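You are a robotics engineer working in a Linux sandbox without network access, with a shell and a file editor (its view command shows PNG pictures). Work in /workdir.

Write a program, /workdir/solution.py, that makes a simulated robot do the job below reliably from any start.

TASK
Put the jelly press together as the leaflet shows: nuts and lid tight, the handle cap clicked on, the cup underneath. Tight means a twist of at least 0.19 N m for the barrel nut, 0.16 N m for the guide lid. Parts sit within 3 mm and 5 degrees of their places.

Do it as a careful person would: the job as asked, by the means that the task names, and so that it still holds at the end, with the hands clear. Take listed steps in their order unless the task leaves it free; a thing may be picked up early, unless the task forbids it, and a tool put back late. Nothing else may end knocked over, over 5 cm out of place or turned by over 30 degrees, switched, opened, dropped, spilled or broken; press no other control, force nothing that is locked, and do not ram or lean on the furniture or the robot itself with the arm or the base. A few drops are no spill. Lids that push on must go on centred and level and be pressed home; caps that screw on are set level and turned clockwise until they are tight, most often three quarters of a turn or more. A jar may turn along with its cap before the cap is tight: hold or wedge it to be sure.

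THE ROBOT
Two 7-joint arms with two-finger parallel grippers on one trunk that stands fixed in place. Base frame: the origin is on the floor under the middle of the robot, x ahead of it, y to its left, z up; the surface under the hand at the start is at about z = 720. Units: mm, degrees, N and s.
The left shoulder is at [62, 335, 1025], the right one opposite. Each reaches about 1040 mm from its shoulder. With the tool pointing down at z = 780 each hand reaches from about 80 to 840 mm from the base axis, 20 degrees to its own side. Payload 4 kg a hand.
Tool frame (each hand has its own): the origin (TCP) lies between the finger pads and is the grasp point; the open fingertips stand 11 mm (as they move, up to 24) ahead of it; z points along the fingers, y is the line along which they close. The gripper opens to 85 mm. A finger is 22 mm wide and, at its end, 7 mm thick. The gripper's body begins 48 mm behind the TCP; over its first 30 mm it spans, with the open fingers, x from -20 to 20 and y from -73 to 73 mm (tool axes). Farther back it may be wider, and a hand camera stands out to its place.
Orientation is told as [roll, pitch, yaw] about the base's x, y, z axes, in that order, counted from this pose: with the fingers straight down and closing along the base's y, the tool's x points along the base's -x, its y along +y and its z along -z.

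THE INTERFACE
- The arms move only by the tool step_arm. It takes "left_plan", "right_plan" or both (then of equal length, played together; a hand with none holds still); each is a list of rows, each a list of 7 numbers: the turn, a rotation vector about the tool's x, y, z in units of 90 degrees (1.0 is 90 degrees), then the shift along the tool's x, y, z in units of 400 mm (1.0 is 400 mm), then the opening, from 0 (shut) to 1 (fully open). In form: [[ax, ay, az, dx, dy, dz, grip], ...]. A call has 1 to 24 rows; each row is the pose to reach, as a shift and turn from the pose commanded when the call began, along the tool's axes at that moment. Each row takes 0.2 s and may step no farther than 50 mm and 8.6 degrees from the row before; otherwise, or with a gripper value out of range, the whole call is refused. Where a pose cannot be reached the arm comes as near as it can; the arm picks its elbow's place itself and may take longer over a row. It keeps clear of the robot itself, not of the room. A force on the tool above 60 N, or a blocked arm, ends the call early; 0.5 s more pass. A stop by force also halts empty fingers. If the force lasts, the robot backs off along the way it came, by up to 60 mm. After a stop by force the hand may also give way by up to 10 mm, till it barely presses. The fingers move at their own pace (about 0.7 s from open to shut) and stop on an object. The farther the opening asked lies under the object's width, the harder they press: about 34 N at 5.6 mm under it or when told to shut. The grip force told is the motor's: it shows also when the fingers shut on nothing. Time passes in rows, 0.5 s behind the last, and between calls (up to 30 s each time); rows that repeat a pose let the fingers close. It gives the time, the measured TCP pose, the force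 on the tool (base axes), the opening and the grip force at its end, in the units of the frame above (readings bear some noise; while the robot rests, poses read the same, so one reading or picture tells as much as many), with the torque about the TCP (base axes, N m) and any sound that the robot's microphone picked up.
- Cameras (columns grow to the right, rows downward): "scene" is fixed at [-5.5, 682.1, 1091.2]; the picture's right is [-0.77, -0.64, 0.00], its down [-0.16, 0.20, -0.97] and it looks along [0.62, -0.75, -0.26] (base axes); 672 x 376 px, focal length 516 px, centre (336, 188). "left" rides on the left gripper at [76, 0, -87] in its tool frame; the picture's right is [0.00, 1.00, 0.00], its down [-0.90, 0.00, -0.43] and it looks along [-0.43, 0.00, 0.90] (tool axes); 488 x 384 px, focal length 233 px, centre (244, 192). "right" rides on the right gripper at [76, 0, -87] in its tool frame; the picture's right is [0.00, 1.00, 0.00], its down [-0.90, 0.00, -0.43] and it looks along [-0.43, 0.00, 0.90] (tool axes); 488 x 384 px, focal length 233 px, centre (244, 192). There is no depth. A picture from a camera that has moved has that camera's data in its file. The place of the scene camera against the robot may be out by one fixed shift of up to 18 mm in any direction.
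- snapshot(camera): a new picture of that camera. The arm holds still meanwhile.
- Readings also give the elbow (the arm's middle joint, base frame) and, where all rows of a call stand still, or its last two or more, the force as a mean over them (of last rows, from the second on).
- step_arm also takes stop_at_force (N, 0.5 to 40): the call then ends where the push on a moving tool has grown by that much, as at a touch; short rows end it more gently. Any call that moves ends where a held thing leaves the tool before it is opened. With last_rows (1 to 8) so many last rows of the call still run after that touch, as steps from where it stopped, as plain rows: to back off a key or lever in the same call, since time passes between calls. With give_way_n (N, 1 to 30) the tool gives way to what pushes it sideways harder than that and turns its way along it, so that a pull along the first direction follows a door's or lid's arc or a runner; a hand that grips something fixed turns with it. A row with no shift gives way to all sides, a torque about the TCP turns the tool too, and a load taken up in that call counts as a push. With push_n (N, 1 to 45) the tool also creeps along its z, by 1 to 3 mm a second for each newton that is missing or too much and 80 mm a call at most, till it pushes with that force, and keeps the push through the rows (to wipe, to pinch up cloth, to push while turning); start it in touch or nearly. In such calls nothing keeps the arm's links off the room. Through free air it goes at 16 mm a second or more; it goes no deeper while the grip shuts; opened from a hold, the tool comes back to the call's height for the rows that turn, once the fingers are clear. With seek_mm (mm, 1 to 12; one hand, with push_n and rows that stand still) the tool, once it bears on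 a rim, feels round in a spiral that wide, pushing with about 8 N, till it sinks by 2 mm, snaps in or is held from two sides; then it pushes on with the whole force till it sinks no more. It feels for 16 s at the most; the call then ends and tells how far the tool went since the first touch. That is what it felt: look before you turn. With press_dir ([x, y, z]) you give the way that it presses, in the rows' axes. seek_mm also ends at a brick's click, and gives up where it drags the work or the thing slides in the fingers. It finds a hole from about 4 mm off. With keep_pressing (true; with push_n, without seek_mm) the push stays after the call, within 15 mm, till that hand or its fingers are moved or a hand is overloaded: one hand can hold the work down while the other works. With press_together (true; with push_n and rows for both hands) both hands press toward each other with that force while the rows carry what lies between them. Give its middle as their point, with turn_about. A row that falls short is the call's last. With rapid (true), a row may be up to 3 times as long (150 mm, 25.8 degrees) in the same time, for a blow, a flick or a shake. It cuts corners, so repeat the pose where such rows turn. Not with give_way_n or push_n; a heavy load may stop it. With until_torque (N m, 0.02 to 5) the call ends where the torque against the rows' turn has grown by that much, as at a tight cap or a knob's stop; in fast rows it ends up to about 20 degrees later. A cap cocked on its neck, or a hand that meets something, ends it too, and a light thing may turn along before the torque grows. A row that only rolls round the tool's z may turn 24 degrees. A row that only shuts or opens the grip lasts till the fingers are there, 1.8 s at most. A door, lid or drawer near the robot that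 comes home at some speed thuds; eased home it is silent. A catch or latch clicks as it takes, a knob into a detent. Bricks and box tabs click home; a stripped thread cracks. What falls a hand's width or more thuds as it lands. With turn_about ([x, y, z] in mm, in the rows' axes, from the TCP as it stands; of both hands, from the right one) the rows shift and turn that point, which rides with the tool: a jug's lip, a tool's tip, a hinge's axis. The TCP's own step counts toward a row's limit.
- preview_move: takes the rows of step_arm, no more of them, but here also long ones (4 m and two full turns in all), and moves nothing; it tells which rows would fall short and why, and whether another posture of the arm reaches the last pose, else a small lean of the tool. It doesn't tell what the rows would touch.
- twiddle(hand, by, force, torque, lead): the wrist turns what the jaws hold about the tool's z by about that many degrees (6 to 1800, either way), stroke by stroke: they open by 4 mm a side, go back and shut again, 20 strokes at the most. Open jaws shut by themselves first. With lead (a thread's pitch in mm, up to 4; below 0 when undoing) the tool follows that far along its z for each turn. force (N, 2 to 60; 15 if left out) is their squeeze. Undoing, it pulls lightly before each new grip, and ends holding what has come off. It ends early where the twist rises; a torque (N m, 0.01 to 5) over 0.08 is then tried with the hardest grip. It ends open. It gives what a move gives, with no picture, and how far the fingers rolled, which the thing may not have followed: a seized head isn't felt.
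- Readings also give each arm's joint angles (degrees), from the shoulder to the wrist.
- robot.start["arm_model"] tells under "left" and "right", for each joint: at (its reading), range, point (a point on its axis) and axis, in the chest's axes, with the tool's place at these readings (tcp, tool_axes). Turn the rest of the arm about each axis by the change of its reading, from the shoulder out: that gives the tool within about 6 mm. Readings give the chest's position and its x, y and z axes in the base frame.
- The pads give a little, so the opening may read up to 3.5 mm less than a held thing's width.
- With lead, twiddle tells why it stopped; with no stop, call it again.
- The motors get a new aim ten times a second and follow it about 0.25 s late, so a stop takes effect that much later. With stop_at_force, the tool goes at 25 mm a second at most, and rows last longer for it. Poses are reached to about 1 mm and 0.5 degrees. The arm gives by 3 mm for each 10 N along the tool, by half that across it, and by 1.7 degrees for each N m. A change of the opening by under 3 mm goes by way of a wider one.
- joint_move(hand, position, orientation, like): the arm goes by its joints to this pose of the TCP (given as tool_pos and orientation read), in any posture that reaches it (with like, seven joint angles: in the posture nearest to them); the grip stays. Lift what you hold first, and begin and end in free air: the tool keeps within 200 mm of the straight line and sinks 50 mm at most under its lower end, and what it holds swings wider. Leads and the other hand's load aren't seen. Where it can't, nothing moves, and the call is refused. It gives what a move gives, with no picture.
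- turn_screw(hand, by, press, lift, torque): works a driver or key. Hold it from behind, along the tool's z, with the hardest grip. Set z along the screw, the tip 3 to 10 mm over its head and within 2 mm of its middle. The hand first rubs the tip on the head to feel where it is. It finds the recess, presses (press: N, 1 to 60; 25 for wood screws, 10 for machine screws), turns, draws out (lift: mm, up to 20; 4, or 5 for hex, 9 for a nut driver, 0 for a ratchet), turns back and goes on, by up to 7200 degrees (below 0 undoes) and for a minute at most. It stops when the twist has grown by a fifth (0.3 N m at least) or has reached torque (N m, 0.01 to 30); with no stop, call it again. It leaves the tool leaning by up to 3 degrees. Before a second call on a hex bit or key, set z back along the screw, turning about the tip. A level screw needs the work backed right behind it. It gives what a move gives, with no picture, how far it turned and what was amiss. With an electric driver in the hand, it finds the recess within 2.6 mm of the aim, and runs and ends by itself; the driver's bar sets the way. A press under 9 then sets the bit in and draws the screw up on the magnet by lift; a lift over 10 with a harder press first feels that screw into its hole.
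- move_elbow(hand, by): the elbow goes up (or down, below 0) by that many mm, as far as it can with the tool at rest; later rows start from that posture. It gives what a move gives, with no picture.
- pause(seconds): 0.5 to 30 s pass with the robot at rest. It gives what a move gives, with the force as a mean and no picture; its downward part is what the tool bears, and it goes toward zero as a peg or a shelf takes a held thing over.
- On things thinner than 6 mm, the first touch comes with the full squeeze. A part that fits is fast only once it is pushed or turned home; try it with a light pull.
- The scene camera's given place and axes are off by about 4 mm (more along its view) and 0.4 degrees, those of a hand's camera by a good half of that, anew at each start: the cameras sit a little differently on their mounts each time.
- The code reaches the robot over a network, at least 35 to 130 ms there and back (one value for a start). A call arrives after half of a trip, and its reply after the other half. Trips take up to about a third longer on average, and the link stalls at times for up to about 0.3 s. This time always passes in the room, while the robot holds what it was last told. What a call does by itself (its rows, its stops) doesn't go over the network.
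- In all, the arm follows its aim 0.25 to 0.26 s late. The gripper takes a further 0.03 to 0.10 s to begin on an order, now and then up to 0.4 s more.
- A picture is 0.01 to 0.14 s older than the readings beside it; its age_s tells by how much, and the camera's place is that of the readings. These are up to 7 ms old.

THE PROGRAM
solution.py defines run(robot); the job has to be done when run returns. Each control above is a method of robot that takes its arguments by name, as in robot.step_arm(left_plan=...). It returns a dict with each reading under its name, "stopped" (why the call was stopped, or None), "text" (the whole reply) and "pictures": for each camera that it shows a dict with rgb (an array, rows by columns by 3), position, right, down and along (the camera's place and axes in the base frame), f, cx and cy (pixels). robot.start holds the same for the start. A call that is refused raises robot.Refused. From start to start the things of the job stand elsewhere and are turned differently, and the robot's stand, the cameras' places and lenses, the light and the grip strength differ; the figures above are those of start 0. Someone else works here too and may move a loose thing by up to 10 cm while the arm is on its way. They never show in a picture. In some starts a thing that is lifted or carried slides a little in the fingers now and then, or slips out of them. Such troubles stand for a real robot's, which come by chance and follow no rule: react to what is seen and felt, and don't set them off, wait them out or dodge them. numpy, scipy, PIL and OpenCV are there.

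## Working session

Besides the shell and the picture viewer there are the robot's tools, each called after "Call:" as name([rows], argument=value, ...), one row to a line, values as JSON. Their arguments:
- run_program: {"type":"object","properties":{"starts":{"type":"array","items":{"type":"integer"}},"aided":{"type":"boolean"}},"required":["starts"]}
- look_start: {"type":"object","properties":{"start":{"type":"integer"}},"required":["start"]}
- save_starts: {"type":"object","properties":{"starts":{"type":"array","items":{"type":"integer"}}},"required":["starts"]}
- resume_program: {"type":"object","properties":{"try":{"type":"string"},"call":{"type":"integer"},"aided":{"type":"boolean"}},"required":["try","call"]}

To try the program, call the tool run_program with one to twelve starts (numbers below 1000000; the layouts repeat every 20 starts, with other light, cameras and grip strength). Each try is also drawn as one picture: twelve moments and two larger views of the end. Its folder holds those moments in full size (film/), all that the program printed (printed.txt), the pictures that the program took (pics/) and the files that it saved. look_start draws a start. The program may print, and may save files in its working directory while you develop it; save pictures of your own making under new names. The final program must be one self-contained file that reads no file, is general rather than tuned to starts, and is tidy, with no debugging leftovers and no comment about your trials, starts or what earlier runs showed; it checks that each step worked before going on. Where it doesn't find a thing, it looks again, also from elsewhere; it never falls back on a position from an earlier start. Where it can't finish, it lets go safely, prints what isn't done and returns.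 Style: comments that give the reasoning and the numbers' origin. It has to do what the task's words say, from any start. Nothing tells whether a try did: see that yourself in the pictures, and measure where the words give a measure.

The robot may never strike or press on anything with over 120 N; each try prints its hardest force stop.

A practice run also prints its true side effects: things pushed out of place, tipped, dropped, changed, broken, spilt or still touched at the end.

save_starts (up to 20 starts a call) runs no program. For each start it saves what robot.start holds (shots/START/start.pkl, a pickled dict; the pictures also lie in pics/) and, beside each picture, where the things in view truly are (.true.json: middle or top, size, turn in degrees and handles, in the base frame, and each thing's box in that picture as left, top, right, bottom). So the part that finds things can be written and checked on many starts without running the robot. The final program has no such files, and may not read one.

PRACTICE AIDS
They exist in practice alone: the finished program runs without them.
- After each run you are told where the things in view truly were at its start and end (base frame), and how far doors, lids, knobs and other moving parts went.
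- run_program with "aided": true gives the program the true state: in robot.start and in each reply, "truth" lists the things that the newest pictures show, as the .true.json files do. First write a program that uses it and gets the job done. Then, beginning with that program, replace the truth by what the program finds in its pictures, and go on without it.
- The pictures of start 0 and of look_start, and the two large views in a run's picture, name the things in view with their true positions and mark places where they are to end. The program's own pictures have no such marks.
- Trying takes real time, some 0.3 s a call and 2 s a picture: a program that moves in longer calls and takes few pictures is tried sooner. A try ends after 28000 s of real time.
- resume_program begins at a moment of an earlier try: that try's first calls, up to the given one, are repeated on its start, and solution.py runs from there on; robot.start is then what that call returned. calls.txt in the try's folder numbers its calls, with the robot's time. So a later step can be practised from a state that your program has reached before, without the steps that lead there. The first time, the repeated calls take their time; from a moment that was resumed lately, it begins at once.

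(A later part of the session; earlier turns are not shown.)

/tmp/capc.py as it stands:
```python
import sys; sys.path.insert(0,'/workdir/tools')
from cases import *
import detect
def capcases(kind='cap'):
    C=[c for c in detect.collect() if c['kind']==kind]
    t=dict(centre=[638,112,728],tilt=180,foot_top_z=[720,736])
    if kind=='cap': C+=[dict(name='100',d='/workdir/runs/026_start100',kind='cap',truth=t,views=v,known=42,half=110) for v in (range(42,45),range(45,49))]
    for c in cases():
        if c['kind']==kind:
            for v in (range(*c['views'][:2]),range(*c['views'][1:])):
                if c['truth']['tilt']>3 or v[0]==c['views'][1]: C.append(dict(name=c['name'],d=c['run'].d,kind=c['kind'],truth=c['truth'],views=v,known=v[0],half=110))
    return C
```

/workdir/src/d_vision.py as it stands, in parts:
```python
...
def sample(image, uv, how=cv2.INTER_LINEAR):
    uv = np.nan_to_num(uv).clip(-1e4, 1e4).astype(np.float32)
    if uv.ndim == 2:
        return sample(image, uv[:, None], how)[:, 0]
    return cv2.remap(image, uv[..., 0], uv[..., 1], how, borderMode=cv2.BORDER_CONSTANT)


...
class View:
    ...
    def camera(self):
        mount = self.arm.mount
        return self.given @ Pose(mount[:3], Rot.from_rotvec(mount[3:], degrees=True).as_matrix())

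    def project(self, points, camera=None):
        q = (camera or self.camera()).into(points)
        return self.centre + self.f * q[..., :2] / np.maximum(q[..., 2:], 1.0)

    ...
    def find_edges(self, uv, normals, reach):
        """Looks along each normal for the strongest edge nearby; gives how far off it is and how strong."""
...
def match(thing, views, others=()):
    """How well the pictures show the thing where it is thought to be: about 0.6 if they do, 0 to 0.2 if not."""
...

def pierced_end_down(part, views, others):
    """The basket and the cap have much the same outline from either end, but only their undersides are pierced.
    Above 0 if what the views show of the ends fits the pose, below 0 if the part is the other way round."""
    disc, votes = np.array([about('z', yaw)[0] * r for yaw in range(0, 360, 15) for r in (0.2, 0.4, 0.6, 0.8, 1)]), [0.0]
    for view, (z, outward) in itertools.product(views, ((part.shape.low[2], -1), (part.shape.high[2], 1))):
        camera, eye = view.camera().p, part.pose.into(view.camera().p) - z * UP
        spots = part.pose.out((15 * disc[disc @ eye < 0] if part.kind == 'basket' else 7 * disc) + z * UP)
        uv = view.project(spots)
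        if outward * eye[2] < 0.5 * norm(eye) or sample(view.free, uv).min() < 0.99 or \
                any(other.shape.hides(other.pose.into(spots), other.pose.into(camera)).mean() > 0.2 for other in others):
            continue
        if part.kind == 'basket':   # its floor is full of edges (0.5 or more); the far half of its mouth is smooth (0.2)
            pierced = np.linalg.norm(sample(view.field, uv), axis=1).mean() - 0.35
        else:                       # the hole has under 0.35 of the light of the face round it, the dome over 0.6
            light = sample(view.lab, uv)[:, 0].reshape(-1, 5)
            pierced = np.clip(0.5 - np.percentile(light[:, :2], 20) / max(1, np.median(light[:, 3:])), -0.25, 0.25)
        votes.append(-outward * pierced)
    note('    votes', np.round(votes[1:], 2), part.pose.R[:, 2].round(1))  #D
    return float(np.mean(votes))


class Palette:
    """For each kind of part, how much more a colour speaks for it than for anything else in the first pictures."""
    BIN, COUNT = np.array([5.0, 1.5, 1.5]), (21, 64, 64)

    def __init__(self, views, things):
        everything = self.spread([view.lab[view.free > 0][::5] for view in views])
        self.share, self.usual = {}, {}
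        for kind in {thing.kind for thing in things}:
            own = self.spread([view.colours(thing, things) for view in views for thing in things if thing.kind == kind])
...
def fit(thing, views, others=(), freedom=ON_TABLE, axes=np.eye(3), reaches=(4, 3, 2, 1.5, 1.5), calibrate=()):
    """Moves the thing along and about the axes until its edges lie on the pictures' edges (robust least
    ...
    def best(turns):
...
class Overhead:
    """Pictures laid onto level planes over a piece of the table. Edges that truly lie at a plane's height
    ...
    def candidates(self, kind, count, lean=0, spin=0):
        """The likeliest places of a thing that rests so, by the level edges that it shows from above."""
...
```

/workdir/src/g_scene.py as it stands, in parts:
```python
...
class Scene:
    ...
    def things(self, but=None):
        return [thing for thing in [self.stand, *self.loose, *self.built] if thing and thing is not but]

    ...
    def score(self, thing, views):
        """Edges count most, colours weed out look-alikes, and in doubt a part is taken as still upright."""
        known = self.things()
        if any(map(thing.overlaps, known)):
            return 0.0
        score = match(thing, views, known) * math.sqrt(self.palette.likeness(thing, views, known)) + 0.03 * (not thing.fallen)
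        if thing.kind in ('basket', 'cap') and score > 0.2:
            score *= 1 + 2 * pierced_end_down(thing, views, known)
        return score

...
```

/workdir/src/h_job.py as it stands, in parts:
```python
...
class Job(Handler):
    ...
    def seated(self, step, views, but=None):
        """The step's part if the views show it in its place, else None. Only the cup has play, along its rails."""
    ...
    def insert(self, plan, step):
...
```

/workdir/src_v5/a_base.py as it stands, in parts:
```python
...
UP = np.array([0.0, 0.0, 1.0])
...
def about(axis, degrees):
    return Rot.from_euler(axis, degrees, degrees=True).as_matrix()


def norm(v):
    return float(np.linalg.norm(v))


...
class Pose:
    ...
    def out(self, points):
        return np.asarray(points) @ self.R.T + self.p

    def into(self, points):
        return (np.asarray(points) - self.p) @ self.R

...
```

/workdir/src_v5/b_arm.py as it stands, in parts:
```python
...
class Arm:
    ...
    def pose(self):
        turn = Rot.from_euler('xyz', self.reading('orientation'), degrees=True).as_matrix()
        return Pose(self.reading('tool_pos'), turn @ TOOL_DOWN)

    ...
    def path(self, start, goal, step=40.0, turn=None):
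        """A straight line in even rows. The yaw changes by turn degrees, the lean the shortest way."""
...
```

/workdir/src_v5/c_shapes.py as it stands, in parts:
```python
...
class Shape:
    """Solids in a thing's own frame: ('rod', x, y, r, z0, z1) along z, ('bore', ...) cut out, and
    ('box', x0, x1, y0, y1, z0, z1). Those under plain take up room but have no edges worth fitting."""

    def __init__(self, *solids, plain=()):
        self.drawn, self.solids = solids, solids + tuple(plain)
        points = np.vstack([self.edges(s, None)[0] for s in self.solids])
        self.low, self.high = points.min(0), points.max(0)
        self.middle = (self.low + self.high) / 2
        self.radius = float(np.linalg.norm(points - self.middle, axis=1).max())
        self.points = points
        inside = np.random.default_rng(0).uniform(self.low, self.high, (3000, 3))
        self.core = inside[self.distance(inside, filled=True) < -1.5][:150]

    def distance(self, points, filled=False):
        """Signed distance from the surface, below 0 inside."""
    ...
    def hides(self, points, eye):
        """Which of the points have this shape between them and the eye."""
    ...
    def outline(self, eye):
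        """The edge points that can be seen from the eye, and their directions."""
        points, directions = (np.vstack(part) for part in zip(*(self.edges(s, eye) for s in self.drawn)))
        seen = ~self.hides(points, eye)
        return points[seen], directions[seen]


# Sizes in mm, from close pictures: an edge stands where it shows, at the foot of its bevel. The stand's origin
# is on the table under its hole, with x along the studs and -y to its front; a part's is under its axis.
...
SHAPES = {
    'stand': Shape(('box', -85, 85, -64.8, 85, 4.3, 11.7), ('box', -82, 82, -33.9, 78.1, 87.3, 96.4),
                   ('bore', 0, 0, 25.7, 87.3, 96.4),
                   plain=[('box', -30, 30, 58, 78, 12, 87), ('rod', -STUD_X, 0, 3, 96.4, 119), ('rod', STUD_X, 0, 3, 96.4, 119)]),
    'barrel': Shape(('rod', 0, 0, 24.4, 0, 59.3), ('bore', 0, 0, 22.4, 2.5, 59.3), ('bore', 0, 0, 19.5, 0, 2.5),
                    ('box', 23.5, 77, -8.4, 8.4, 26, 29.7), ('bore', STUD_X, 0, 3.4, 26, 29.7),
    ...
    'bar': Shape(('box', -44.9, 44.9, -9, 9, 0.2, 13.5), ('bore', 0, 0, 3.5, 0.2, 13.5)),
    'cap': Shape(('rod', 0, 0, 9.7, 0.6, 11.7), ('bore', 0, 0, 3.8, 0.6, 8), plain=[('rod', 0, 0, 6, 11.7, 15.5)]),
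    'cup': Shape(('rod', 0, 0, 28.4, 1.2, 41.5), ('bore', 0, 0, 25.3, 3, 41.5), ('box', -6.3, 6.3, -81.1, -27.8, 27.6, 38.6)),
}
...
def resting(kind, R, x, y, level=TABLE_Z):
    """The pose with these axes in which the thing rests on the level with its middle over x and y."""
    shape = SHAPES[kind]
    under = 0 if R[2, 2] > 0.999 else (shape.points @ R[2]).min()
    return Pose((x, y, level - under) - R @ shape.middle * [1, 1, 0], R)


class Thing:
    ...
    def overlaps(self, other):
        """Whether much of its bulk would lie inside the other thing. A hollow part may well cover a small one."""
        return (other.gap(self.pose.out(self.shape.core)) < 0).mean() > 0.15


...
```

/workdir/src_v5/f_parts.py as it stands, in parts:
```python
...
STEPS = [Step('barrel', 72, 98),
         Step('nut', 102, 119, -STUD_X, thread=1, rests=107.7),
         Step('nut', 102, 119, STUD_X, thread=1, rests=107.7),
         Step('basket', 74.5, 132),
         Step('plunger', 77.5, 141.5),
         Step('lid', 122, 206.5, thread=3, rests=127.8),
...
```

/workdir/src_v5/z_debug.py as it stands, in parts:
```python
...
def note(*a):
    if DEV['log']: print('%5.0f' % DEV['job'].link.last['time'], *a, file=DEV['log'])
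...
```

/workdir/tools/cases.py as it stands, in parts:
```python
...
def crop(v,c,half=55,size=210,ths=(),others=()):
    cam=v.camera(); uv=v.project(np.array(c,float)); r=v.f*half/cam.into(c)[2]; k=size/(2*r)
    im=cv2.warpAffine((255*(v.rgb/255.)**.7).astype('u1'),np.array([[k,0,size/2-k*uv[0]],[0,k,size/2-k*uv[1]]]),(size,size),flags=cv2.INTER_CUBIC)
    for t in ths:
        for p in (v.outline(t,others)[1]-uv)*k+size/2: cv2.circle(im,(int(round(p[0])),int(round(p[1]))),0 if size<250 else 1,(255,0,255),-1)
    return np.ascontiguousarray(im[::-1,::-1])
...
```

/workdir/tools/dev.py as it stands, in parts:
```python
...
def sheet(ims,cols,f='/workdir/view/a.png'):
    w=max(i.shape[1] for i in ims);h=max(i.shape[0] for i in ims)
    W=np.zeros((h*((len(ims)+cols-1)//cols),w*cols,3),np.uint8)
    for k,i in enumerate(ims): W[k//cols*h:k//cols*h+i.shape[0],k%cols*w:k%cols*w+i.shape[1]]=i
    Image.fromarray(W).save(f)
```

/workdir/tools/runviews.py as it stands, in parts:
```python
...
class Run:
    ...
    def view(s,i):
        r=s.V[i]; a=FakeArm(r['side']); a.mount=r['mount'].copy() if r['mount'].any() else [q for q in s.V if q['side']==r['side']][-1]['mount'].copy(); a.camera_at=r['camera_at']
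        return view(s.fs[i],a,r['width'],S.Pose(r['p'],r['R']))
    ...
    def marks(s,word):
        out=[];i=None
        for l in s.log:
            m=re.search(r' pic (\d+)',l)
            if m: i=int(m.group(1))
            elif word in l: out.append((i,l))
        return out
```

View /workdir/view/a.png

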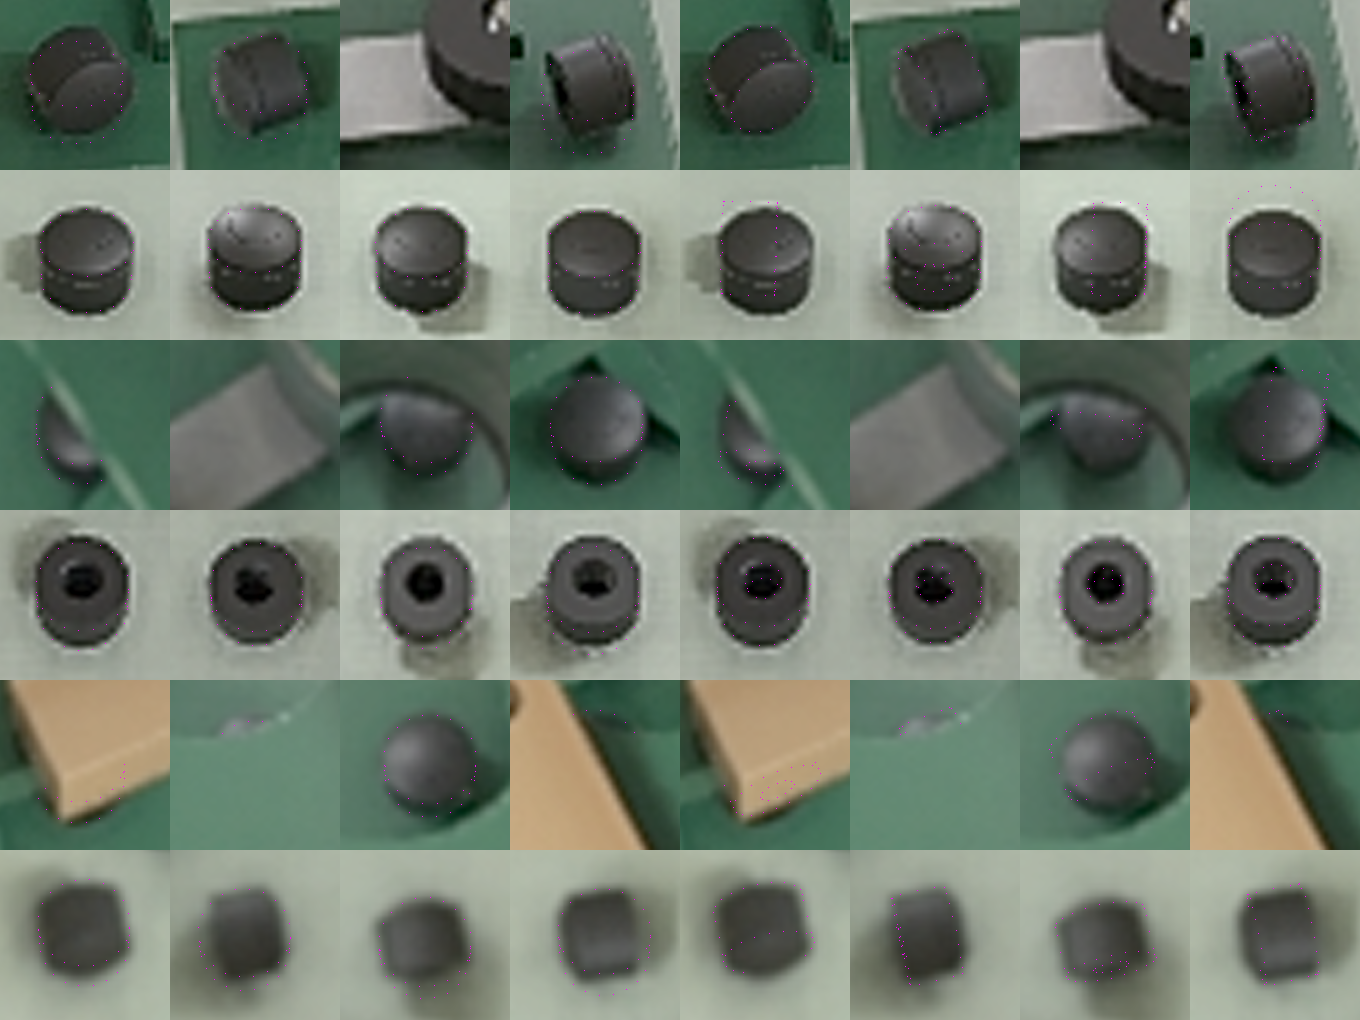

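```bash
cd /workdir && export OMP_NUM_THREADS=1 OPENBLAS_NUM_THREADS=1; cat > /tmp/v.py <<'E'
exec(open('/tmp/capc.py').read())
class Dark(S.Shape):
    def outline(self, eye):
        p,d=S.Shape.outline(self,eye); k=~self.hides(p,2*p-eye); return p[k],d[k]
def resid(th,W,O):
    e=[]
    for v in W:
        _,uv,n=v.outline(th,O)
        if len(uv): off,st=v.find_edges(uv,n,3); e+=list(np.exp(-.5*(off/.6)**2)*np.clip((st-1.5)/4,0,1))
    return np.sum(e)/(len(e)+10)
C=[(c,Run(c['d'])) for c in capcases()]
C=[(c,[r.view(i) for i in c['views']],r.things(c['known'])) for c,r in C]
for top,r0 in ((12.5,9.7),(13.7,9.7)):
  S.SHAPES['cap']=Dark(('rod',0,0,r0,0.6,top),plain=[('rod',0,0,5,top,15.5)]); print(top)
  for c,W,O in C:
    t=c['truth']; lev=734 if t['foot_top_z'][0]>728 else 720; best={}
    for lean,yaws in ((0,[0]),(180,[0]),(90,range(0,360,30))):
        for y in yaws:
            th=S.Thing('cap',S.resting('cap',S.about('z',y)@S.about('x',lean),*t['centre'][:2],lev)); S.fit(th,W,O,reaches=(4,2.5,1.5))
            m=S.match(th,W,O)
            if m>best.get(lean,(0,))[0]: best[lean]=(m,th)
    print(c['name'],t['tilt'],{k:(round(m,2),float(round(resid(th,W,O),2))) for k,(m,th) in best.items()},round(best[90][1].pose.yaw),t.get('yaw'))
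E
timeout 570 python3 /tmp/v.py
```

```text
12.5
23s12cap175 88 {0: (0.5, 0.61), 180: (0.5, 0.6), 90: (0.46, 0.64)} 111 -68.0
23s12cap178c 88 {0: (0.41, 0.39), 180: (0.45, 0.47), 90: (0.53, 0.65)} 118 -68.0
25s37cap162 0 {0: (0.83, 0.81), 180: (0.79, 0.65), 90: (0.43, 0.44)} -87 160.0
25s37cap165c 0 {0: (0.86, 0.82), 180: (0.66, 0.42), 90: (0.35, 0.27)} 120 160.0
100 180 {0: (0.8, 0.75), 180: (0.8, 0.83), 90: (0.44, 0.48)} -120 None
100 180 {0: (0.73, 0.56), 180: (0.8, 0.81), 90: (0.58, 0.59)} -13 None
1cap7 0 {0: (0.42, 0.57), 180: (0.39, 0.42), 90: (0.26, 0.38)} 148 108.0
12cap7 180 {0: (0.8, 0.65), 180: (0.82, 0.78), 90: (0.46, 0.47)} -116 154.0
12cap7 180 {0: (0.81, 0.69), 180: (0.85, 0.82), 90: (0.45, 0.44)} -176 154.0
14cap7 0 {0: (0.31, 0.39), 180: (0.3, 0.41), 90: (0.26, 0.37)} 109 82.0Traceback (most recent call last):
  File "/tmp/v.py", line 22, in <module>
    print(c['name'],t['tilt'],{k:(round(m,2),float(round(resid(th,W,O),2))) for k,(m,th) in best.items()},round(best[90][1].pose.yaw),t.get('yaw'))
                                                                                                                ~~~~^^^^
KeyError: 90
```

```bash
cd /workdir && export OMP_NUM_THREADS=1 OPENBLAS_NUM_THREADS=1; sed -i 's/best.get(lean,(0,))/best.get(lean,(-9,))/' /tmp/v.py; sed -i 's/^for top,r0 in .*/ims=[]\nfor top,r0 in ((13.7,9.7),):/' /tmp/v.py; cat >> /tmp/v.py <<'E'
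    if 80<t['tilt']<100: ims+=[crop(v,t['centre'],half=18,size=300,ths=[best[90][1]],others=O) for v in W][:4]+[np.zeros((9,9,3),'u1')]*(4-len(W))
sheet(ims,4)
E
timeout 570 python3 /tmp/v.py
```

```text
13.7
23s12cap175 88 {0: (0.51, 0.6), 180: (0.5, 0.6), 90: (0.49, 0.66)} 111 -68.0
23s12cap178c 88 {0: (0.42, 0.37), 180: (0.44, 0.4), 90: (0.53, 0.64)} 115 -68.0
25s37cap162 0 {0: (0.83, 0.78), 180: (0.81, 0.7), 90: (0.47, 0.47)} -153 160.0
25s37cap165c 0 {0: (0.85, 0.72), 180: (0.76, 0.5), 90: (0.34, 0.25)} -120 160.0
100 180 {0: (0.8, 0.79), 180: (0.81, 0.83), 90: (0.45, 0.5)} -123 None
100 180 {0: (0.78, 0.66), 180: (0.8, 0.77), 90: (0.58, 0.64)} -2 None
1cap7 0 {0: (0.44, 0.55), 180: (0.41, 0.47), 90: (0.27, 0.37)} -125 108.0
12cap7 180 {0: (0.82, 0.72), 180: (0.82, 0.78), 90: (0.51, 0.52)} -116 154.0
12cap7 180 {0: (0.84, 0.75), 180: (0.85, 0.82), 90: (0.47, 0.48)} -179 154.0
14cap7 0 {0: (0.29, 0.37), 180: (0.29, 0.39), 90: (0.27, 0.38)} 112 82.0
18cap7 0 {0: (0.0, 0.0), 180: (0.0, 0.0), 90: (0.0, 0.0)} 0 -179.0
19cap7 0 {0: (0.86, 0.82), 180: (0.83, 0.72), 90: (0.45, 0.41)} -117 113.0
2cap7 0 {0: (0.82, 0.81), 180: (0.8, 0.72), 90: (0.42, 0.43)} 57 148.0
3cap7 0 {0: (0.83, 0.75), 180: (0.82, 0.69), 90: (0.47, 0.37)} 30 -148.0
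5cap7 86 {0: (0.74, 0.6), 180: (0.74, 0.58), 90: (0.61, 0.58)} 106 -72.0
5cap7 86 {0: (0.74, 0.52), 180: (0.74, 0.52), 90: (0.58, 0.62)} 109 -72.0
7cap7 0 {0: (0.85, 0.8), 180: (0.84, 0.72), 90: (0.49, 0.42)} 34 -17.0
9cap7 0 {0: (0.59, 0.65), 180: (0.58, 0.55), 90: (0.38, 0.36)} 65 128.0
```

View /workdir/view/a.png

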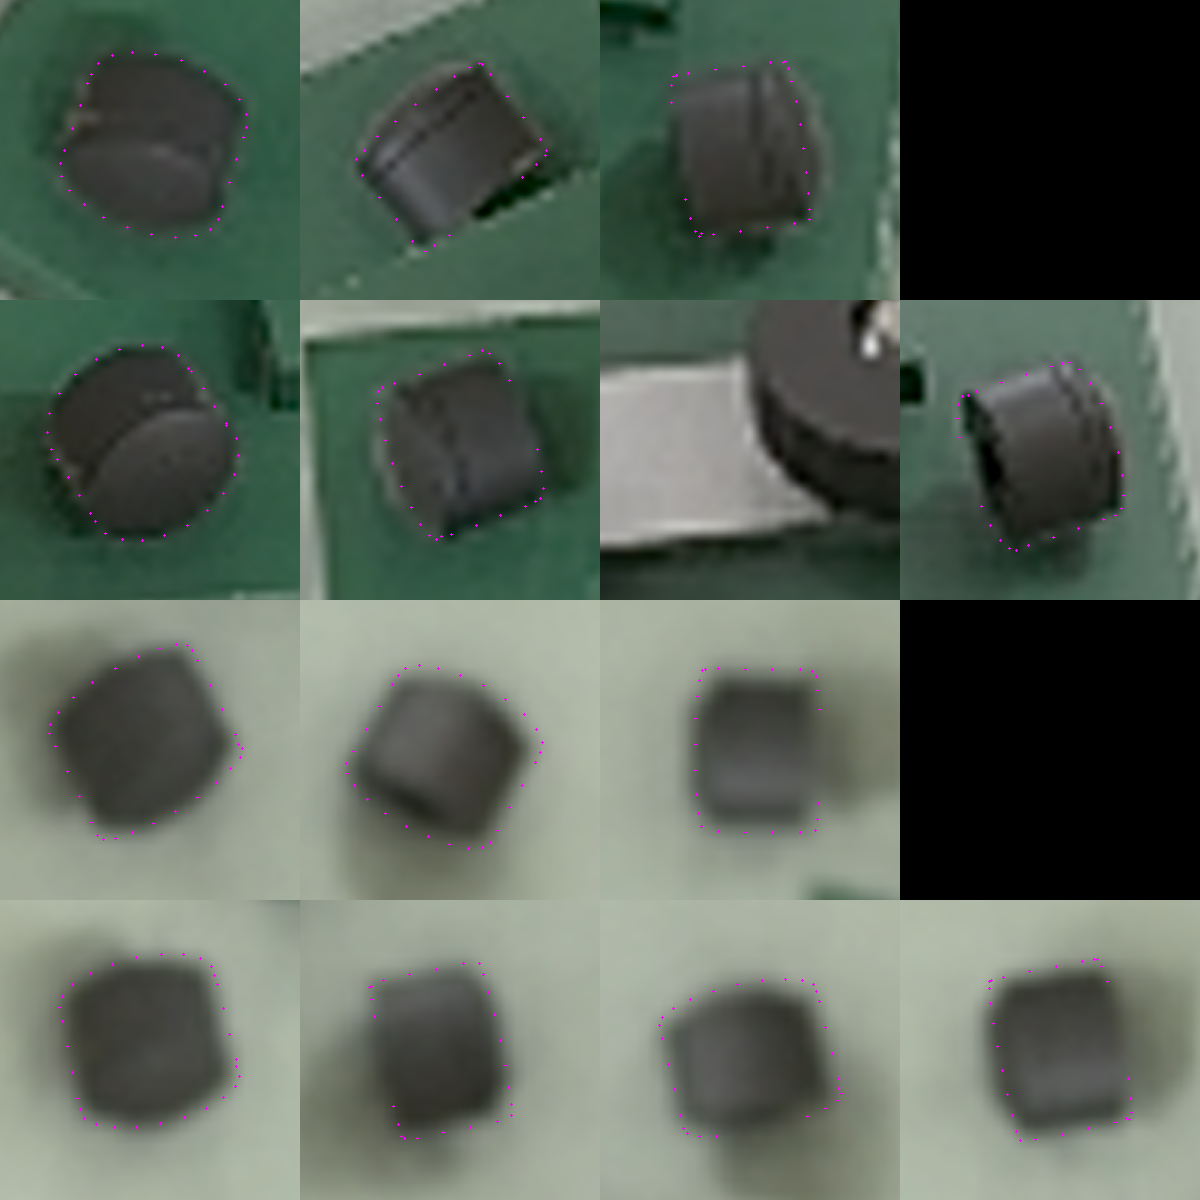

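```bash
cd /workdir && export OMP_NUM_THREADS=1 OPENBLAS_NUM_THREADS=1; cat > /tmp/v.py <<'E'
exec(open('/tmp/capc.py').read())
class Dark(S.Shape):
    def outline(self, eye):
        p,d=S.Shape.outline(self,eye); ray=(p-eye)/np.linalg.norm(p-eye,axis=1)[:,None]
        k=~self.hides(p,2*p-eye)&(np.abs((ray*d).sum(1))<LIM); return p[k],d[k]
C=[(c,Run(c['d'])) for c in capcases()]
C=[(c,[r.view(i) for i in c['views']],r.things(c['known'])) for c,r in C if c['name']!='18cap7']
for top,r0,LIM in ((13,9.6,.8),(13,9.6,.65)):
  S.SHAPES['cap']=Dark(('rod',0,0,r0,0.6,top),plain=[('rod',0,0,5,top,15.5)]); print(top,LIM)
  for c,W,O in C:
    t=c['truth']; lev=734 if t['foot_top_z'][0]>728 else 720; best={}
    for lean,yaws in ((0,[0]),(180,[0]),(90,range(0,360,30))):
        for y in yaws:
            th=S.Thing('cap',S.resting('cap',S.about('z',y)@S.about('x',lean),*t['centre'][:2],lev)); S.fit(th,W,O,reaches=(4,2.5,1.5))
            m=S.match(th,W,O)
            if m>best.get(lean,(-9,))[0]: best[lean]=(m,th)
    print(c['name'],t['tilt'],{k:round(m,2) for k,(m,th) in best.items()},round(best[90][0]/max(best[0][0],best[180][0]),2))
E
timeout 570 python3 /tmp/v.py
```

```text
13 0.8
23s12cap175 88 {0: 0.49, 180: 0.49, 90: 0.54} 1.09
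23s12cap178c 88 {0: 0.4, 180: 0.43, 90: 0.56} 1.3
25s37cap162 0 {0: 0.81, 180: 0.77, 90: 0.49} 0.61
25s37cap165c 0 {0: 0.86, 180: 0.71, 90: 0.42} 0.48
100 180 {0: 0.78, 180: 0.78, 90: 0.54} 0.69
100 180 {0: 0.74, 180: 0.79, 90: 0.67} 0.85
1cap7 0 {0: 0.41, 180: 0.37, 90: 0.3} 0.73
12cap7 180 {0: 0.78, 180: 0.8, 90: 0.55} 0.69
12cap7 180 {0: 0.8, 180: 0.83, 90: 0.53} 0.64
14cap7 0 {0: 0.32, 180: 0.31, 90: 0.32} 1.02
19cap7 0 {0: 0.84, 180: 0.79, 90: 0.5} 0.59
2cap7 0 {0: 0.8, 180: 0.75, 90: 0.46} 0.58
3cap7 0 {0: 0.82, 180: 0.8, 90: 0.53} 0.65
5cap7 86 {0: 0.71, 180: 0.71, 90: 0.69} 0.96
5cap7 86 {0: 0.74, 180: 0.74, 90: 0.71} 0.96
7cap7 0 {0: 0.83, 180: 0.81, 90: 0.54} 0.65
9cap7 0 {0: 0.61, 180: 0.58, 90: 0.43} 0.71
13 0.65
23s12cap175 88 {0: 0.49, 180: 0.49, 90: 0.53} 1.08
23s12cap178c 88 {0: 0.44, 180: 0.46, 90: 0.55} 1.2
25s37cap162 0 {0: 0.81, 180: 0.77, 90: 0.49} 0.61
25s37cap165c 0 {0: 0.81, 180: 0.48, 90: 0.39} 0.48
100 180 {0: 0.78, 180: 0.78, 90: 0.59} 0.75
100 180 {0: 0.7, 180: 0.75, 90: 0.64} 0.85
1cap7 0 {0: 0.41, 180: 0.37, 90: 0.29} 0.72
12cap7 180 {0: 0.78, 180: 0.8, 90: 0.54} 0.68
12cap7 180 {0: 0.8, 180: 0.83, 90: 0.57} 0.69
14cap7 0 {0: 0.32, 180: 0.31, 90: 0.31} 1.0
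19cap7 0 {0: 0.84, 180: 0.79, 90: 0.5} 0.59
2cap7 0 {0: 0.8, 180: 0.75, 90: 0.48} 0.6
3cap7 0 {0: 0.82, 180: 0.8, 90: 0.56} 0.68
5cap7 86 {0: 0.71, 180: 0.71, 90: 0.69} 0.97
5cap7 86 {0: 0.74, 180: 0.74, 90: 0.72} 0.97
7cap7 0 {0: 0.83, 180: 0.81, 90: 0.55} 0.67
9cap7 0 {0: 0.61, 180: 0.58, 90: 0.42} 0.69
```

```bash
cd /workdir && cat > /tmp/e.py <<'E'
import sys,re; sys.path.insert(0,'tools'); from sub import sub
sub('c_shapes.py',
("""Those under plain take up room but have no edges worth fitting.\"\"\"

    def __init__(self, *solids, plain=()):
        self.drawn, self.solids = solids, solids + tuple(plain)
""","""Those under plain take up room but have no edges worth fitting.
    A dark thing shows nothing but its silhouette.\"\"\"

    def __init__(self, *solids, plain=(), dark=False):
        self.drawn, self.solids, self.dark = solids, solids + tuple(plain), dark
"""),
("""        seen = ~self.hides(points, eye)
        return""","""        seen = ~self.hides(points, eye)
        if self.dark:       # on the silhouette, the way on behind the point is free too; corners blur, so they are left out
            rays = points - eye
            seen &= ~self.hides(points, points + rays) & (np.abs((rays * directions).sum(1)) < 0.8 * np.linalg.norm(rays, axis=1))
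        return"""),
("""    'cap': Shape(('rod', 0, 0, 9.7, 0.6, 11.7), ('bore', 0, 0, 3.8, 0.6, 8), plain=[('rod', 0, 0, 6, 11.7, 15.5)]),
""","""    'cap': Shape(('rod', 0, 0, 9.6, 0.6, 13), plain=[('rod', 0, 0, 5, 13, 15.5)], dark=True),
"""))
sub('d_vision.py',("""-0.25, 0.25)
        votes.append(-outward * pierced)
""","""-0.25, 0.25)
            pierced *= outward < 0 or pierced > 0       # that it looks smooth is no proof of the dome: so does its side
        votes.append(-outward * pierced)
"""))
sub('g_scene.py',("""        if thing.kind in ('basket', 'cap') and score > 0.2:
""","""        if thing.kind == 'cap' and abs(thing.pose.R[2, 2]) < 0.3:
            score *= 1.17       # blur makes its square side look round
        if thing.kind in ('basket', 'cap') and score > 0.2:
"""))
E
python3 /tmp/e.py && python3 build.py; export OMP_NUM_THREADS=1 OPENBLAS_NUM_THREADS=1; cat > /tmp/v.py <<'E'
exec(open('/tmp/capc.py').read())
from multiprocessing import Pool
NEW=S.SHAPES['cap']; OLD=S.Shape(('rod', 0, 0, 9.7, 0.6, 11.7), ('bore', 0, 0, 3.8, 0.6, 8), plain=[('rod', 0, 0, 6, 11.7, 15.5)])
def main(d):
    r=Run(d); out=[]
    for sh in (OLD,NEW):
        S.SHAPES['cap']=sh; T=r.things(12); cap=[t for t in T if t.kind=='cap'][0]; V=[r.view(i) for i in range(12)]
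        oh=S.Overhead(V,720,T[0].pose.p,380,behind=[T[0]]); G=oh.candidates('cap',5)
        for g in G: S.fit(g,V,[T[0]],reaches=(4,2.5,1.5))
        sc=[(round(S.match(g,V,[T[0]]),2),round(S.norm(g.pose.p-cap.pose.p),1),any(g.overlaps(t) for t in T if t is not cap)) for g in G]
        row=[[s for s,e,_ in sc if e<4],'false',max([s for s,e,o in sc if e>4 and not o]+[0]),'onpart',max([s for s,e,o in sc if o]+[0])]
        for i,l in r.marks('sees cap')[:2]:
            O=r.things(i); c=[t for t in O if t.kind=='cap'][0]; O.remove(c); v=r.view(i); S.fit(c,[v],O,reaches=(5,3,2,1.5))
            row+=[round(S.match(c,[v],O),2),r.err(i,c)[0][:2].round(1).tolist()]
        for i,l in r.marks('seated cap')[-2:]:
            j=S.Job.__new__(S.Job); O=r.things(i); j.stand=O[0]; j.loose=[]; j.built=[t for t in O[1:] if t.kind!='cap']; L=[]; S.note=lambda *a:L.append(a)
            j.palette=S.Palette(V,T); j.seated(S.STEPS[7],[r.view(i)]); row.append(L[0][2])
        for i,l in r.marks('seated bar')[:1]:
            O=r.things(i); j.built=[t for t in O[1:] if t.kind!='cap']; L=[]; j.seated(S.STEPS[7],[r.view(i)]); row+=['absent',L[0][2]]
        out.append(row)
    return d[-10:],out
with Pool(2) as p:
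    for n,o in p.imap(main,[d for d in sorted(glob.glob('/workdir/runs/020_start*')) if 'seated cap' in open(d+'/log.txt').read()]): print(n,*o[0],'\n     new  ',*o[1],flush=True)
    for r in p.imap(detect.one,capcases()): print(*r[:3],flush=True)
E
timeout 570 python3 /tmp/v.py
```

```text
1877 lines
020_start1 [0.75] false 0 onpart 0.58 0.63 [-0.4, -0.8] 0.6 [0.6, -0.8] 0.55 0.54 absent -0.02 
     new   [0.87] false 0 onpart 0.71 0.66 [-0.2, -0.8] 0.61 [0.6, -0.8] 0.57 0.62 absent 0.02
20_start11 [0.73] false 0 onpart 0.54 0.67 [-0.2, 0.2] 0.47 [0.1, 0.9] 0.52 0.41 absent 0.05 
     new   [0.8] false 0 onpart 0.67 0.65 [-0.3, -0.0] 0.56 [0.1, -0.1] 0.54 0.43 absent 0.03
20_start13 [0.78] false 0 onpart 0.49 0.69 [0.1, 0.6] 0.63 [0.3, 0.3] 0.59 0.5 absent 0.0 
     new   [0.89] false 0 onpart 0.58 0.67 [-0.3, 0.2] 0.66 [-0.5, -0.5] 0.59 0.57 absent -0.01
20_start16 [0.74] false 0 onpart 0.46 0.7 [-0.7, -0.3] 0.52 [-0.2, 0.1] 0.38 0.38 absent -0.07 
     new   [0.84] false 0 onpart 0.49 0.66 [-0.8, -0.3] 0.48 [-0.5, 0.1] 0.36 0.37 absent -0.04
020_start2 [0.72] false 0 onpart 0.42 0.56 [-0.8, -0.9] 0.21 [0.2, -0.3] 0.5 0.48 absent -0.03 
     new   [0.79] false 0 onpart 0.53 0.59 [-0.8, -0.8] 0.33 [-0.4, -0.4] 0.5 0.43 absent -0.01
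20_start26 [0.72] false 0 onpart 0.44 0.62 [-0.6, 0.5] 0.49 [-0.9, 0.9] 0.45 0.47 absent 0.04 
     new   [0.82] false 0 onpart 0.53 0.64 [-0.7, 0.7] 0.56 [-0.9, 0.8] 0.43 0.45 absent -0.0
020_start3 [0.74] false 0 onpart 0.47 0.58 [0.2, 0.0] 0.35 [0.8, -0.7] 0.44 0.36 absent 0.01 
     new   [0.87] false 0 onpart 0.53 0.62 [-0.0, 0.2] 0.44 [0.3, 0.2] 0.45 0.34 absent -0.01
20_start30 [0.69] false 0 onpart 0.46 0.61 [0.0, 1.0] 0.43 [0.3, -0.3] 0.53 0.47 absent 0.01 
     new   [0.74] false 0 onpart 0.58 0.62 [-0.0, 1.0] 0.48 [-0.0, 0.7] 0.47 0.58 absent -0.0
20_start34 [0.78] false 0 onpart 0.42 0.6 [-0.0, 0.1] 0.43 [0.7, -0.5] 0.54 0.46 absent -0.01 
     new   [0.84] false 0 onpart 0.51 0.65 [0.0, 0.1] 0.5 [0.5, -0.7] 0.56 0.42 absent -0.03
020_start7 [0.74] false 0 onpart 0.45 0.7 [0.5, -0.1] 0.48 [0.5, 0.1] 0.55 0.5 absent -0.02 
     new   [0.87] false 0 onpart 0.55 0.67 [0.5, -0.7] 0.55 [0.5, -1.0] 0.58 0.57 absent -0.03
23s12cap175 tilt 88 got 90 0.63 [ 2.  0. -0.] [0.6] 3s ok
23s12cap178c tilt 88 got 84 0.58 [ 0.  0. -0.] [0.54] 4s ok
25s37cap162 tilt 0 got 0 0.84 [-0. -1.  0.] [0.53] 2s ok
25s37cap165c tilt 0 got 0 0.89 [-0. -1.  0.] [0.43] 1s ok
100 tilt 180 got 180 1.08 [ 0. -0. -0.] [0.65] 2s ok
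100 tilt 180 got 180 1.03 [ 0.  0. -0.] [0.65] 2s ok
1cap7 tilt 0 got 0 0.43 [-1.  1.  0.] [0.33] 9s ok
12cap7 tilt 180 got 180 1.1 [-0. -0. -0.] [0.57] 2s ok
12cap7 tilt 180 got 180 1.17 [ 0.  0. -0.] [0.59] 2s ok
14cap7 tilt 0 NONE none
18cap7 tilt 0 got 0 0.49 [-0.  0.  0.] [0.3] 4s ok
19cap7 tilt 0 got 0 0.87 [-0.  0.  0.] [0.57] 2s ok
2cap7 tilt 0 got 0 0.83 [-0. -0.  0.] [0.46] 1s ok
3cap7 tilt 0 got 0 0.85 [0. 1. 0.] [0.56] 2s ok
5cap7 tilt 86 got 90 0.8 [ 2.  1. -0.] [0.76] 2s ok
5cap7 tilt 86 got 90 0.83 [ 2.  0. -0.] [0.78] 2s ok
7cap7 tilt 0 got 0 0.86 [-0. -0.  0.] [0.59] 2s ok
9cap7 tilt 0 got 0 0.63 [-1. -0.  0.] [0.45] 5s ok
```

```bash
cd /workdir && export OMP_NUM_THREADS=1 OPENBLAS_NUM_THREADS=1; cat > /tmp/v.py <<'E'
exec(open('/tmp/capc.py').read())
a=np.linspace(0,2*np.pi,24,endpoint=False); ring=np.c_[np.cos(a),np.sin(a),0*a]
def cue(th,v,z,out,others):
    eye=th.pose.into(v.camera().p)-z*S.UP
    if out*eye[2]<0.5*S.norm(eye): return None
    P=lambda r:th.pose.out(ring*r+z*S.UP)
    if S.sample(v.free,v.project(P(7))).min()<.99 or any(o.shape.hides(o.pose.into(P(7)),o.pose.into(v.camera().p)).mean()>.2 for o in others): return None
    return float(np.median(np.vstack([S.sample(v.lab,v.project(P(r))) for r in (5.6,7)])[:,2]).round())
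for d in sorted(glob.glob('/workdir/runs/026_start*')):
    r=Run(d); T=r.things(12); out=[]
    for th in [t for t in T if t.kind=='nut']:
        out+=[cue(th,r.view(i),15,1,[t for t in T if t is not th]) for i in range(4,12)]
    out=[o for o in out if o is not None]; print(d[-3:],min(out),max(out),end='; ')
print()
for c in capcases('nut'):
    if c['truth']['tilt']>170:
        r=Run(c['d']); W=[r.view(i) for i in c['views']]; O=r.things(c['known']); t=c['truth']
        th=S.Thing('nut',S.resting('nut',S.about('x',180),*t['centre'][:2],734 if t['foot_top_z'][0]>728 else 720)); S.fit(th,W,O)
        print(c['name'],round(S.match(th,W,O),2),[cue(th,v,.3,-1,O) for v in W])
E
timeout 570 python3 /tmp/v.py
```

```text
100 1.0 3.0; 101 -2.0 1.0; 102 1.0 2.0; 103 1.0 2.0; 104 0.0 3.0; 105 0.0 1.0; 106 -1.0 0.0; 107 -1.0 1.0; 108 -5.0 -1.0; 109 1.0 1.0; 110 -2.0 1.0; 111 0.0 2.0; 
23s11nut36 0.66 [7.0, 16.0, 17.0]
14nut1 0.65 [18.0, None, 27.0]
14nut1 0.66 [19.0, 20.0, 23.0, 26.0]
4nut1 0.74 [20.0, 27.0, 20.0]
4nut1 0.76 [19.0, 17.0, 27.0, 29.0]
```

```bash
cd /workdir && cat > /tmp/e.py <<'E'
import sys,re; sys.path.insert(0,'tools'); from sub import sub
s=open('src/d_vision.py').read()
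a=s.index('def pierced_end_down('); b=s.index('class Palette:')
s=s[:a]+'''def underside_mark(kind, view, uv):
    """Above 0 if an end that shows at these pixels (rings from its middle outward) looks like the part's underside."""
    if kind == 'basket':        # its floor is full of edges (0.5 or more); the far half of its mouth is smooth (0.2)
        return np.linalg.norm(sample(view.field, uv.reshape(-1, 2)), axis=1).mean() - 0.35
    light, _, yellow = np.moveaxis(sample(view.lab, uv), -1, 0)
    if kind == 'nut':           # its brass collar has a yellow of 16 or more, its top 3 or less
        return np.clip((np.median(yellow[3:]) - 8) / 30, -0.25, 0.25)
    # The cap's hole has under 0.35 of the light of the face round it, the middle of its dome over 0.6.
    return np.clip(0.5 - np.percentile(light[:2], 20) / max(1, np.median(light[3:])), -0.25, 0.25)


def right_way_round(part, views, others):
    """The basket, the nuts and the cap have much the same outline from either end. Above 0 if what the views show
    of the ends fits the pose, below 0 if the part is the other way round."""
    basket, votes = part.kind == 'basket', [0.0]
    ring = np.array([about('z', yaw)[0] for yaw in range(0, 360, 15)])
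    for view, (z, outward) in itertools.product(views, ((part.shape.low[2], -1), (part.shape.high[2], 1))):
        camera = view.camera().p
        eye = part.pose.into(camera) - z * UP
        rings = np.multiply.outer(np.arange(1, 6), 3 * ring[ring @ eye < 0] if basket else 1.4 * ring)
        spots = part.pose.out(rings + z * UP)
        uv = view.project(spots)
        if outward * eye[2] > 0.5 * norm(eye) and sample(view.free, uv).min() > 0.99 and \\
                all(other.shape.hides(other.pose.into(spots[-1]), other.pose.into(camera)).mean() < 0.3 for other in others):
            mark = underside_mark(part.kind, view, uv)
            # A plain dark face is no proof of a nut's or the cap's top, as their sides look the same.
            votes.append(-outward * mark if basket or outward < 0 or mark > 0 else 0.0)
    note('    votes', np.round(votes[1:], 2), part.pose.R[:, 2].round(1))  #D
    return float(np.mean(votes))


'''+s[b:]
open('src/d_vision.py','w').write(s)
sub('g_scene.py',("""        if thing.kind in ('basket', 'cap') and score > 0.2:
            score *= 1 + 2 * pierced_end_down(thing, views, known)
""","""        if thing.kind in ('basket', 'nut', 'cap') and score > 0.2:
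            score *= 1 + 2 * right_way_round(thing, views, known)
"""))
E
python3 /tmp/e.py && python3 build.py; export OMP_NUM_THREADS=1 OPENBLAS_NUM_THREADS=1; cat > /tmp/v.py <<'E'
exec(open('/tmp/capc.py').read())
from multiprocessing import Pool
C=capcases('nut')+[c for c in capcases('cap') if c['truth']['tilt']>3]+[c for c in capcases('basket') if c['truth']['tilt']>3 or c['name'].endswith('c')]
print(len(C),flush=True)
with Pool(2) as p:
    for r in p.imap(detect.one,C): print(*r[:3],flush=True)
E
nohup python3 /tmp/v.py > /tmp/o1.txt 2>&1 &
sleep 500; cat /tmp/o1.txt
```

```text
1886 lines
71
23s1nut39 tilt 41 got 42 0.61 [ 0. -0.  0.] [0.51] 7s ok
23s1nut42c tilt 41 got 42 0.59 [ 1. -0.  1.] [0.42] 6s ok
23s11nut36 tilt 180 got 180 0.64 [-0.  0. -1.] [0.47] 7s ok
0nut1 tilt 0 got 0 0.79 [ 0. -0.  0.] [0.28] 3s ok
0nut2 tilt 0 got 0 0.72 [-0. -0.  0.] [0.28] 8s ok
14nut1 tilt 180 got 176 0.33 [0. 1. 1.] [0.23] 6s ok
14nut1 tilt 180 got 180 0.47 [ 1.  1. -1.] [0.09] 7s ok
14nut2 tilt 0 got 0 0.66 [ 0. -0.  0.] [0.58] 8s ok
3nut1 tilt 0 got 0 0.6 [-0.  0.  0.] [0.17] 7s ok
4nut1 tilt 180 got 180 0.53 [-0.  0. -1.] [0.29] 7s ok
4nut1 tilt 180 got 180 0.56 [ 1.  0. -1.] [0.2] 7s ok
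23s12cap175 tilt 88 got 90 0.63 [ 2.  0. -0.] [0.6] 3s ok
23s12cap178c tilt 88 got 84 0.58 [ 0.  0. -0.] [0.54] 4s ok
100 tilt 180 got 180 1.08 [ 0. -0. -0.] [0.65] 2s ok
100 tilt 180 got 180 1.03 [ 0.  0. -0.] [0.65] 2s ok
12cap7 tilt 180 got 180 1.1 [-0. -0. -0.] [0.57] 2s ok
12cap7 tilt 180 got 180 1.17 [ 0.  0. -0.] [0.59] 2s ok
5cap7 tilt 86 got 90 0.8 [ 2.  1. -0.] [0.76] 2s ok
5cap7 tilt 86 got 90 0.83 [ 2.  0. -0.] [0.78] 2s ok
22s0basket29c tilt 0 got 0 1.07 [ 0. -0.  0.] [0.57] 3s ok
22s12basket26 tilt 90 got 90 0.69 [ 0. -1.  0.] [0.65] 6s ok
22s12basket29c tilt 90 got 90 0.6 [0. 0. 0.] [0.47] 7s ok
22s4basket26 tilt 91 got 88 0.72 [1. 0. 1.] [0.59] 6s ok
22s4basket29c tilt 91 got 90 0.53 [1. 0. 0.] [0.48] 6s ok
22s7basket29c tilt 0 got 0 1.08 [-0. -0.  0.] [0.55] 3s ok
22s9basket29c tilt 0 got 0 1.08 [-0.  0.  0.] [0.54] 3s ok
23s1basket65c tilt 0 got 0 0.99 [-0.  0.  0.] [0.57] 3s ok
23s1basket74c tilt 0 got 0 1.02 [ 0. -1.  0.] [0.56] 4s ok
23s12basket44 tilt 90 got 90 0.57 [-1. -0. -1.] [0.56] 7s ok
23s12basket47c tilt 90 got 90 0.61 [-0.  0. -1.] [0.53] 7s ok
23s12basket59 tilt 90 got 90 0.53 [-1.  0. -1.] [0.52] 7s ok
23s12basket62c tilt 90 got 90 0.64 [-0.  0. -1.] [0.54] 7s ok
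23s13basket44 tilt 90 got 90 0.53 [-1.  1. -1.] [0.51] 8s ok
23s13basket47c tilt 90 got 90 0.63 [-0. -0. -1.] [0.47] 8s ok
23s13basket63 tilt 90 got 90 0.5 [-1.  1. -1.] [0.49] 7s ok
23s13basket66c tilt 90 got 90 0.59 [ 0.  1. -1.] [0.53] 8s ok
23s14basket41c tilt 0 got 0 1.03 [ 1. -0.  0.] [0.51] 4s ok
23s14basket50c tilt 0 got 0 1.01 [-0.  0.  0.] [0.47] 4s ok
23s3basket44 tilt 90 got 90 0.47 [-0.  1.  0.] [0.45] 7s ok
23s3basket47c tilt 90 got 90 0.44 [-0.  1.  0.] [0.41] 10s ok
23s5basket35 tilt 90 got 0 0.33 [ 33.  10. -10.] [0.25] 13s near
23s5basket79c tilt 90 got 90 0.41 [-0. -2.  1.] [0.38] 17s ok
25s0basket89c tilt 0 got 0 1.09 [ 0. -0.  0.] [0.55] 3s ok
25s16basket74 tilt 90 got 90 0.47 [ 1. -1. -1.] [0.44] 7s ok
25s16basket77c tilt 90 got 90 0.59 [-1. -0. -1.] [0.54] 7s ok
25s16basket95 tilt 90 got 90 0.6 [ 0. -0.  0.] [0.55] 6s ok
25s16basket98c tilt 90 got 90 0.77 [-0. -0.  0.] [0.52] 3s ok
25s18basket77 tilt 90 got 90 0.47 [-1. -0. -1.] [0.47] 7s ok
25s18basket80c tilt 90 got 90 0.59 [-1.  0. -1.] [0.51] 8s ok
25s19basket44 tilt 16 got 16 0.69 [ 0. -0.  0.] [0.56] 9s ok
25s19basket47c tilt 16 got 16 0.81 [ 0. -0. -0.] [0.49] 9s ok
25s2basket81c tilt 0 got 0 1.08 [0. 0. 0.] [0.46] 3s ok
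25s28basket151 tilt 15 got 13 0.65 [ 0. -0.  1.] [0.44] 9s ok
25s28basket154c tilt 15 got 13 0.69 [ 1. -0.  0.] [0.52] 11s ok
25s28basket169c tilt 0 got 0 1.04 [0. 0. 0.] [0.48] 4s ok
25s30basket56c tilt 0 got 0 1.09 [0. 0. 0.] [0.45] 4s ok
25s37basket92 tilt 180 got 0 0.85 [-0. -1. -0.] [0.71] 4s near
25s37basket95c tilt 180 got 0 0.82 [-0. -0. -0.] [0.77] 4s near
25s37basket110c tilt 0 got 0 1.03 [-0. -1.  0.] [0.53] 4s ok
25s4basket44 tilt 72 got 106 0.78 [ 1. -1. -0.] [0.52] 6s near
25s4basket47c tilt 72 got 107 0.41 [ 2. -0.  1.] [0.36] 7s near
25s9basket27 tilt 90 got 90 0.59 [ 0. -1. -1.] [0.55] 8s ok
25s9basket30c tilt 90 got 90 0.67 [ 0. -1. -1.] [0.51] 8s ok
0basket3 tilt 90 got 90 0.45 [-1. -0. -1.] [0.44] 10s ok
0basket3 tilt 90 got 90 0.52 [-0. -0. -1.] [0.5] 8s ok
1basket3 tilt 90 got 90 0.48 [-0.  1. -1.] [0.44] 8s ok
1basket3 tilt 90 got 90 0.51 [ 1. -0. -1.] [0.5] 9s ok
3basket3 tilt 90 got 90 0.58 [-1.  1.  0.] [0.57] 6s ok
3basket3 tilt 90 got 90 0.5 [-1.  1.  0.] [0.48] 8s ok
5basket3 tilt 90 got 90 0.56 [ 0. -1. -1.] [0.52] 6s ok
5basket3 tilt 90 got 90 0.53 [ 0. -0. -1.] [0.53] 8s ok
```

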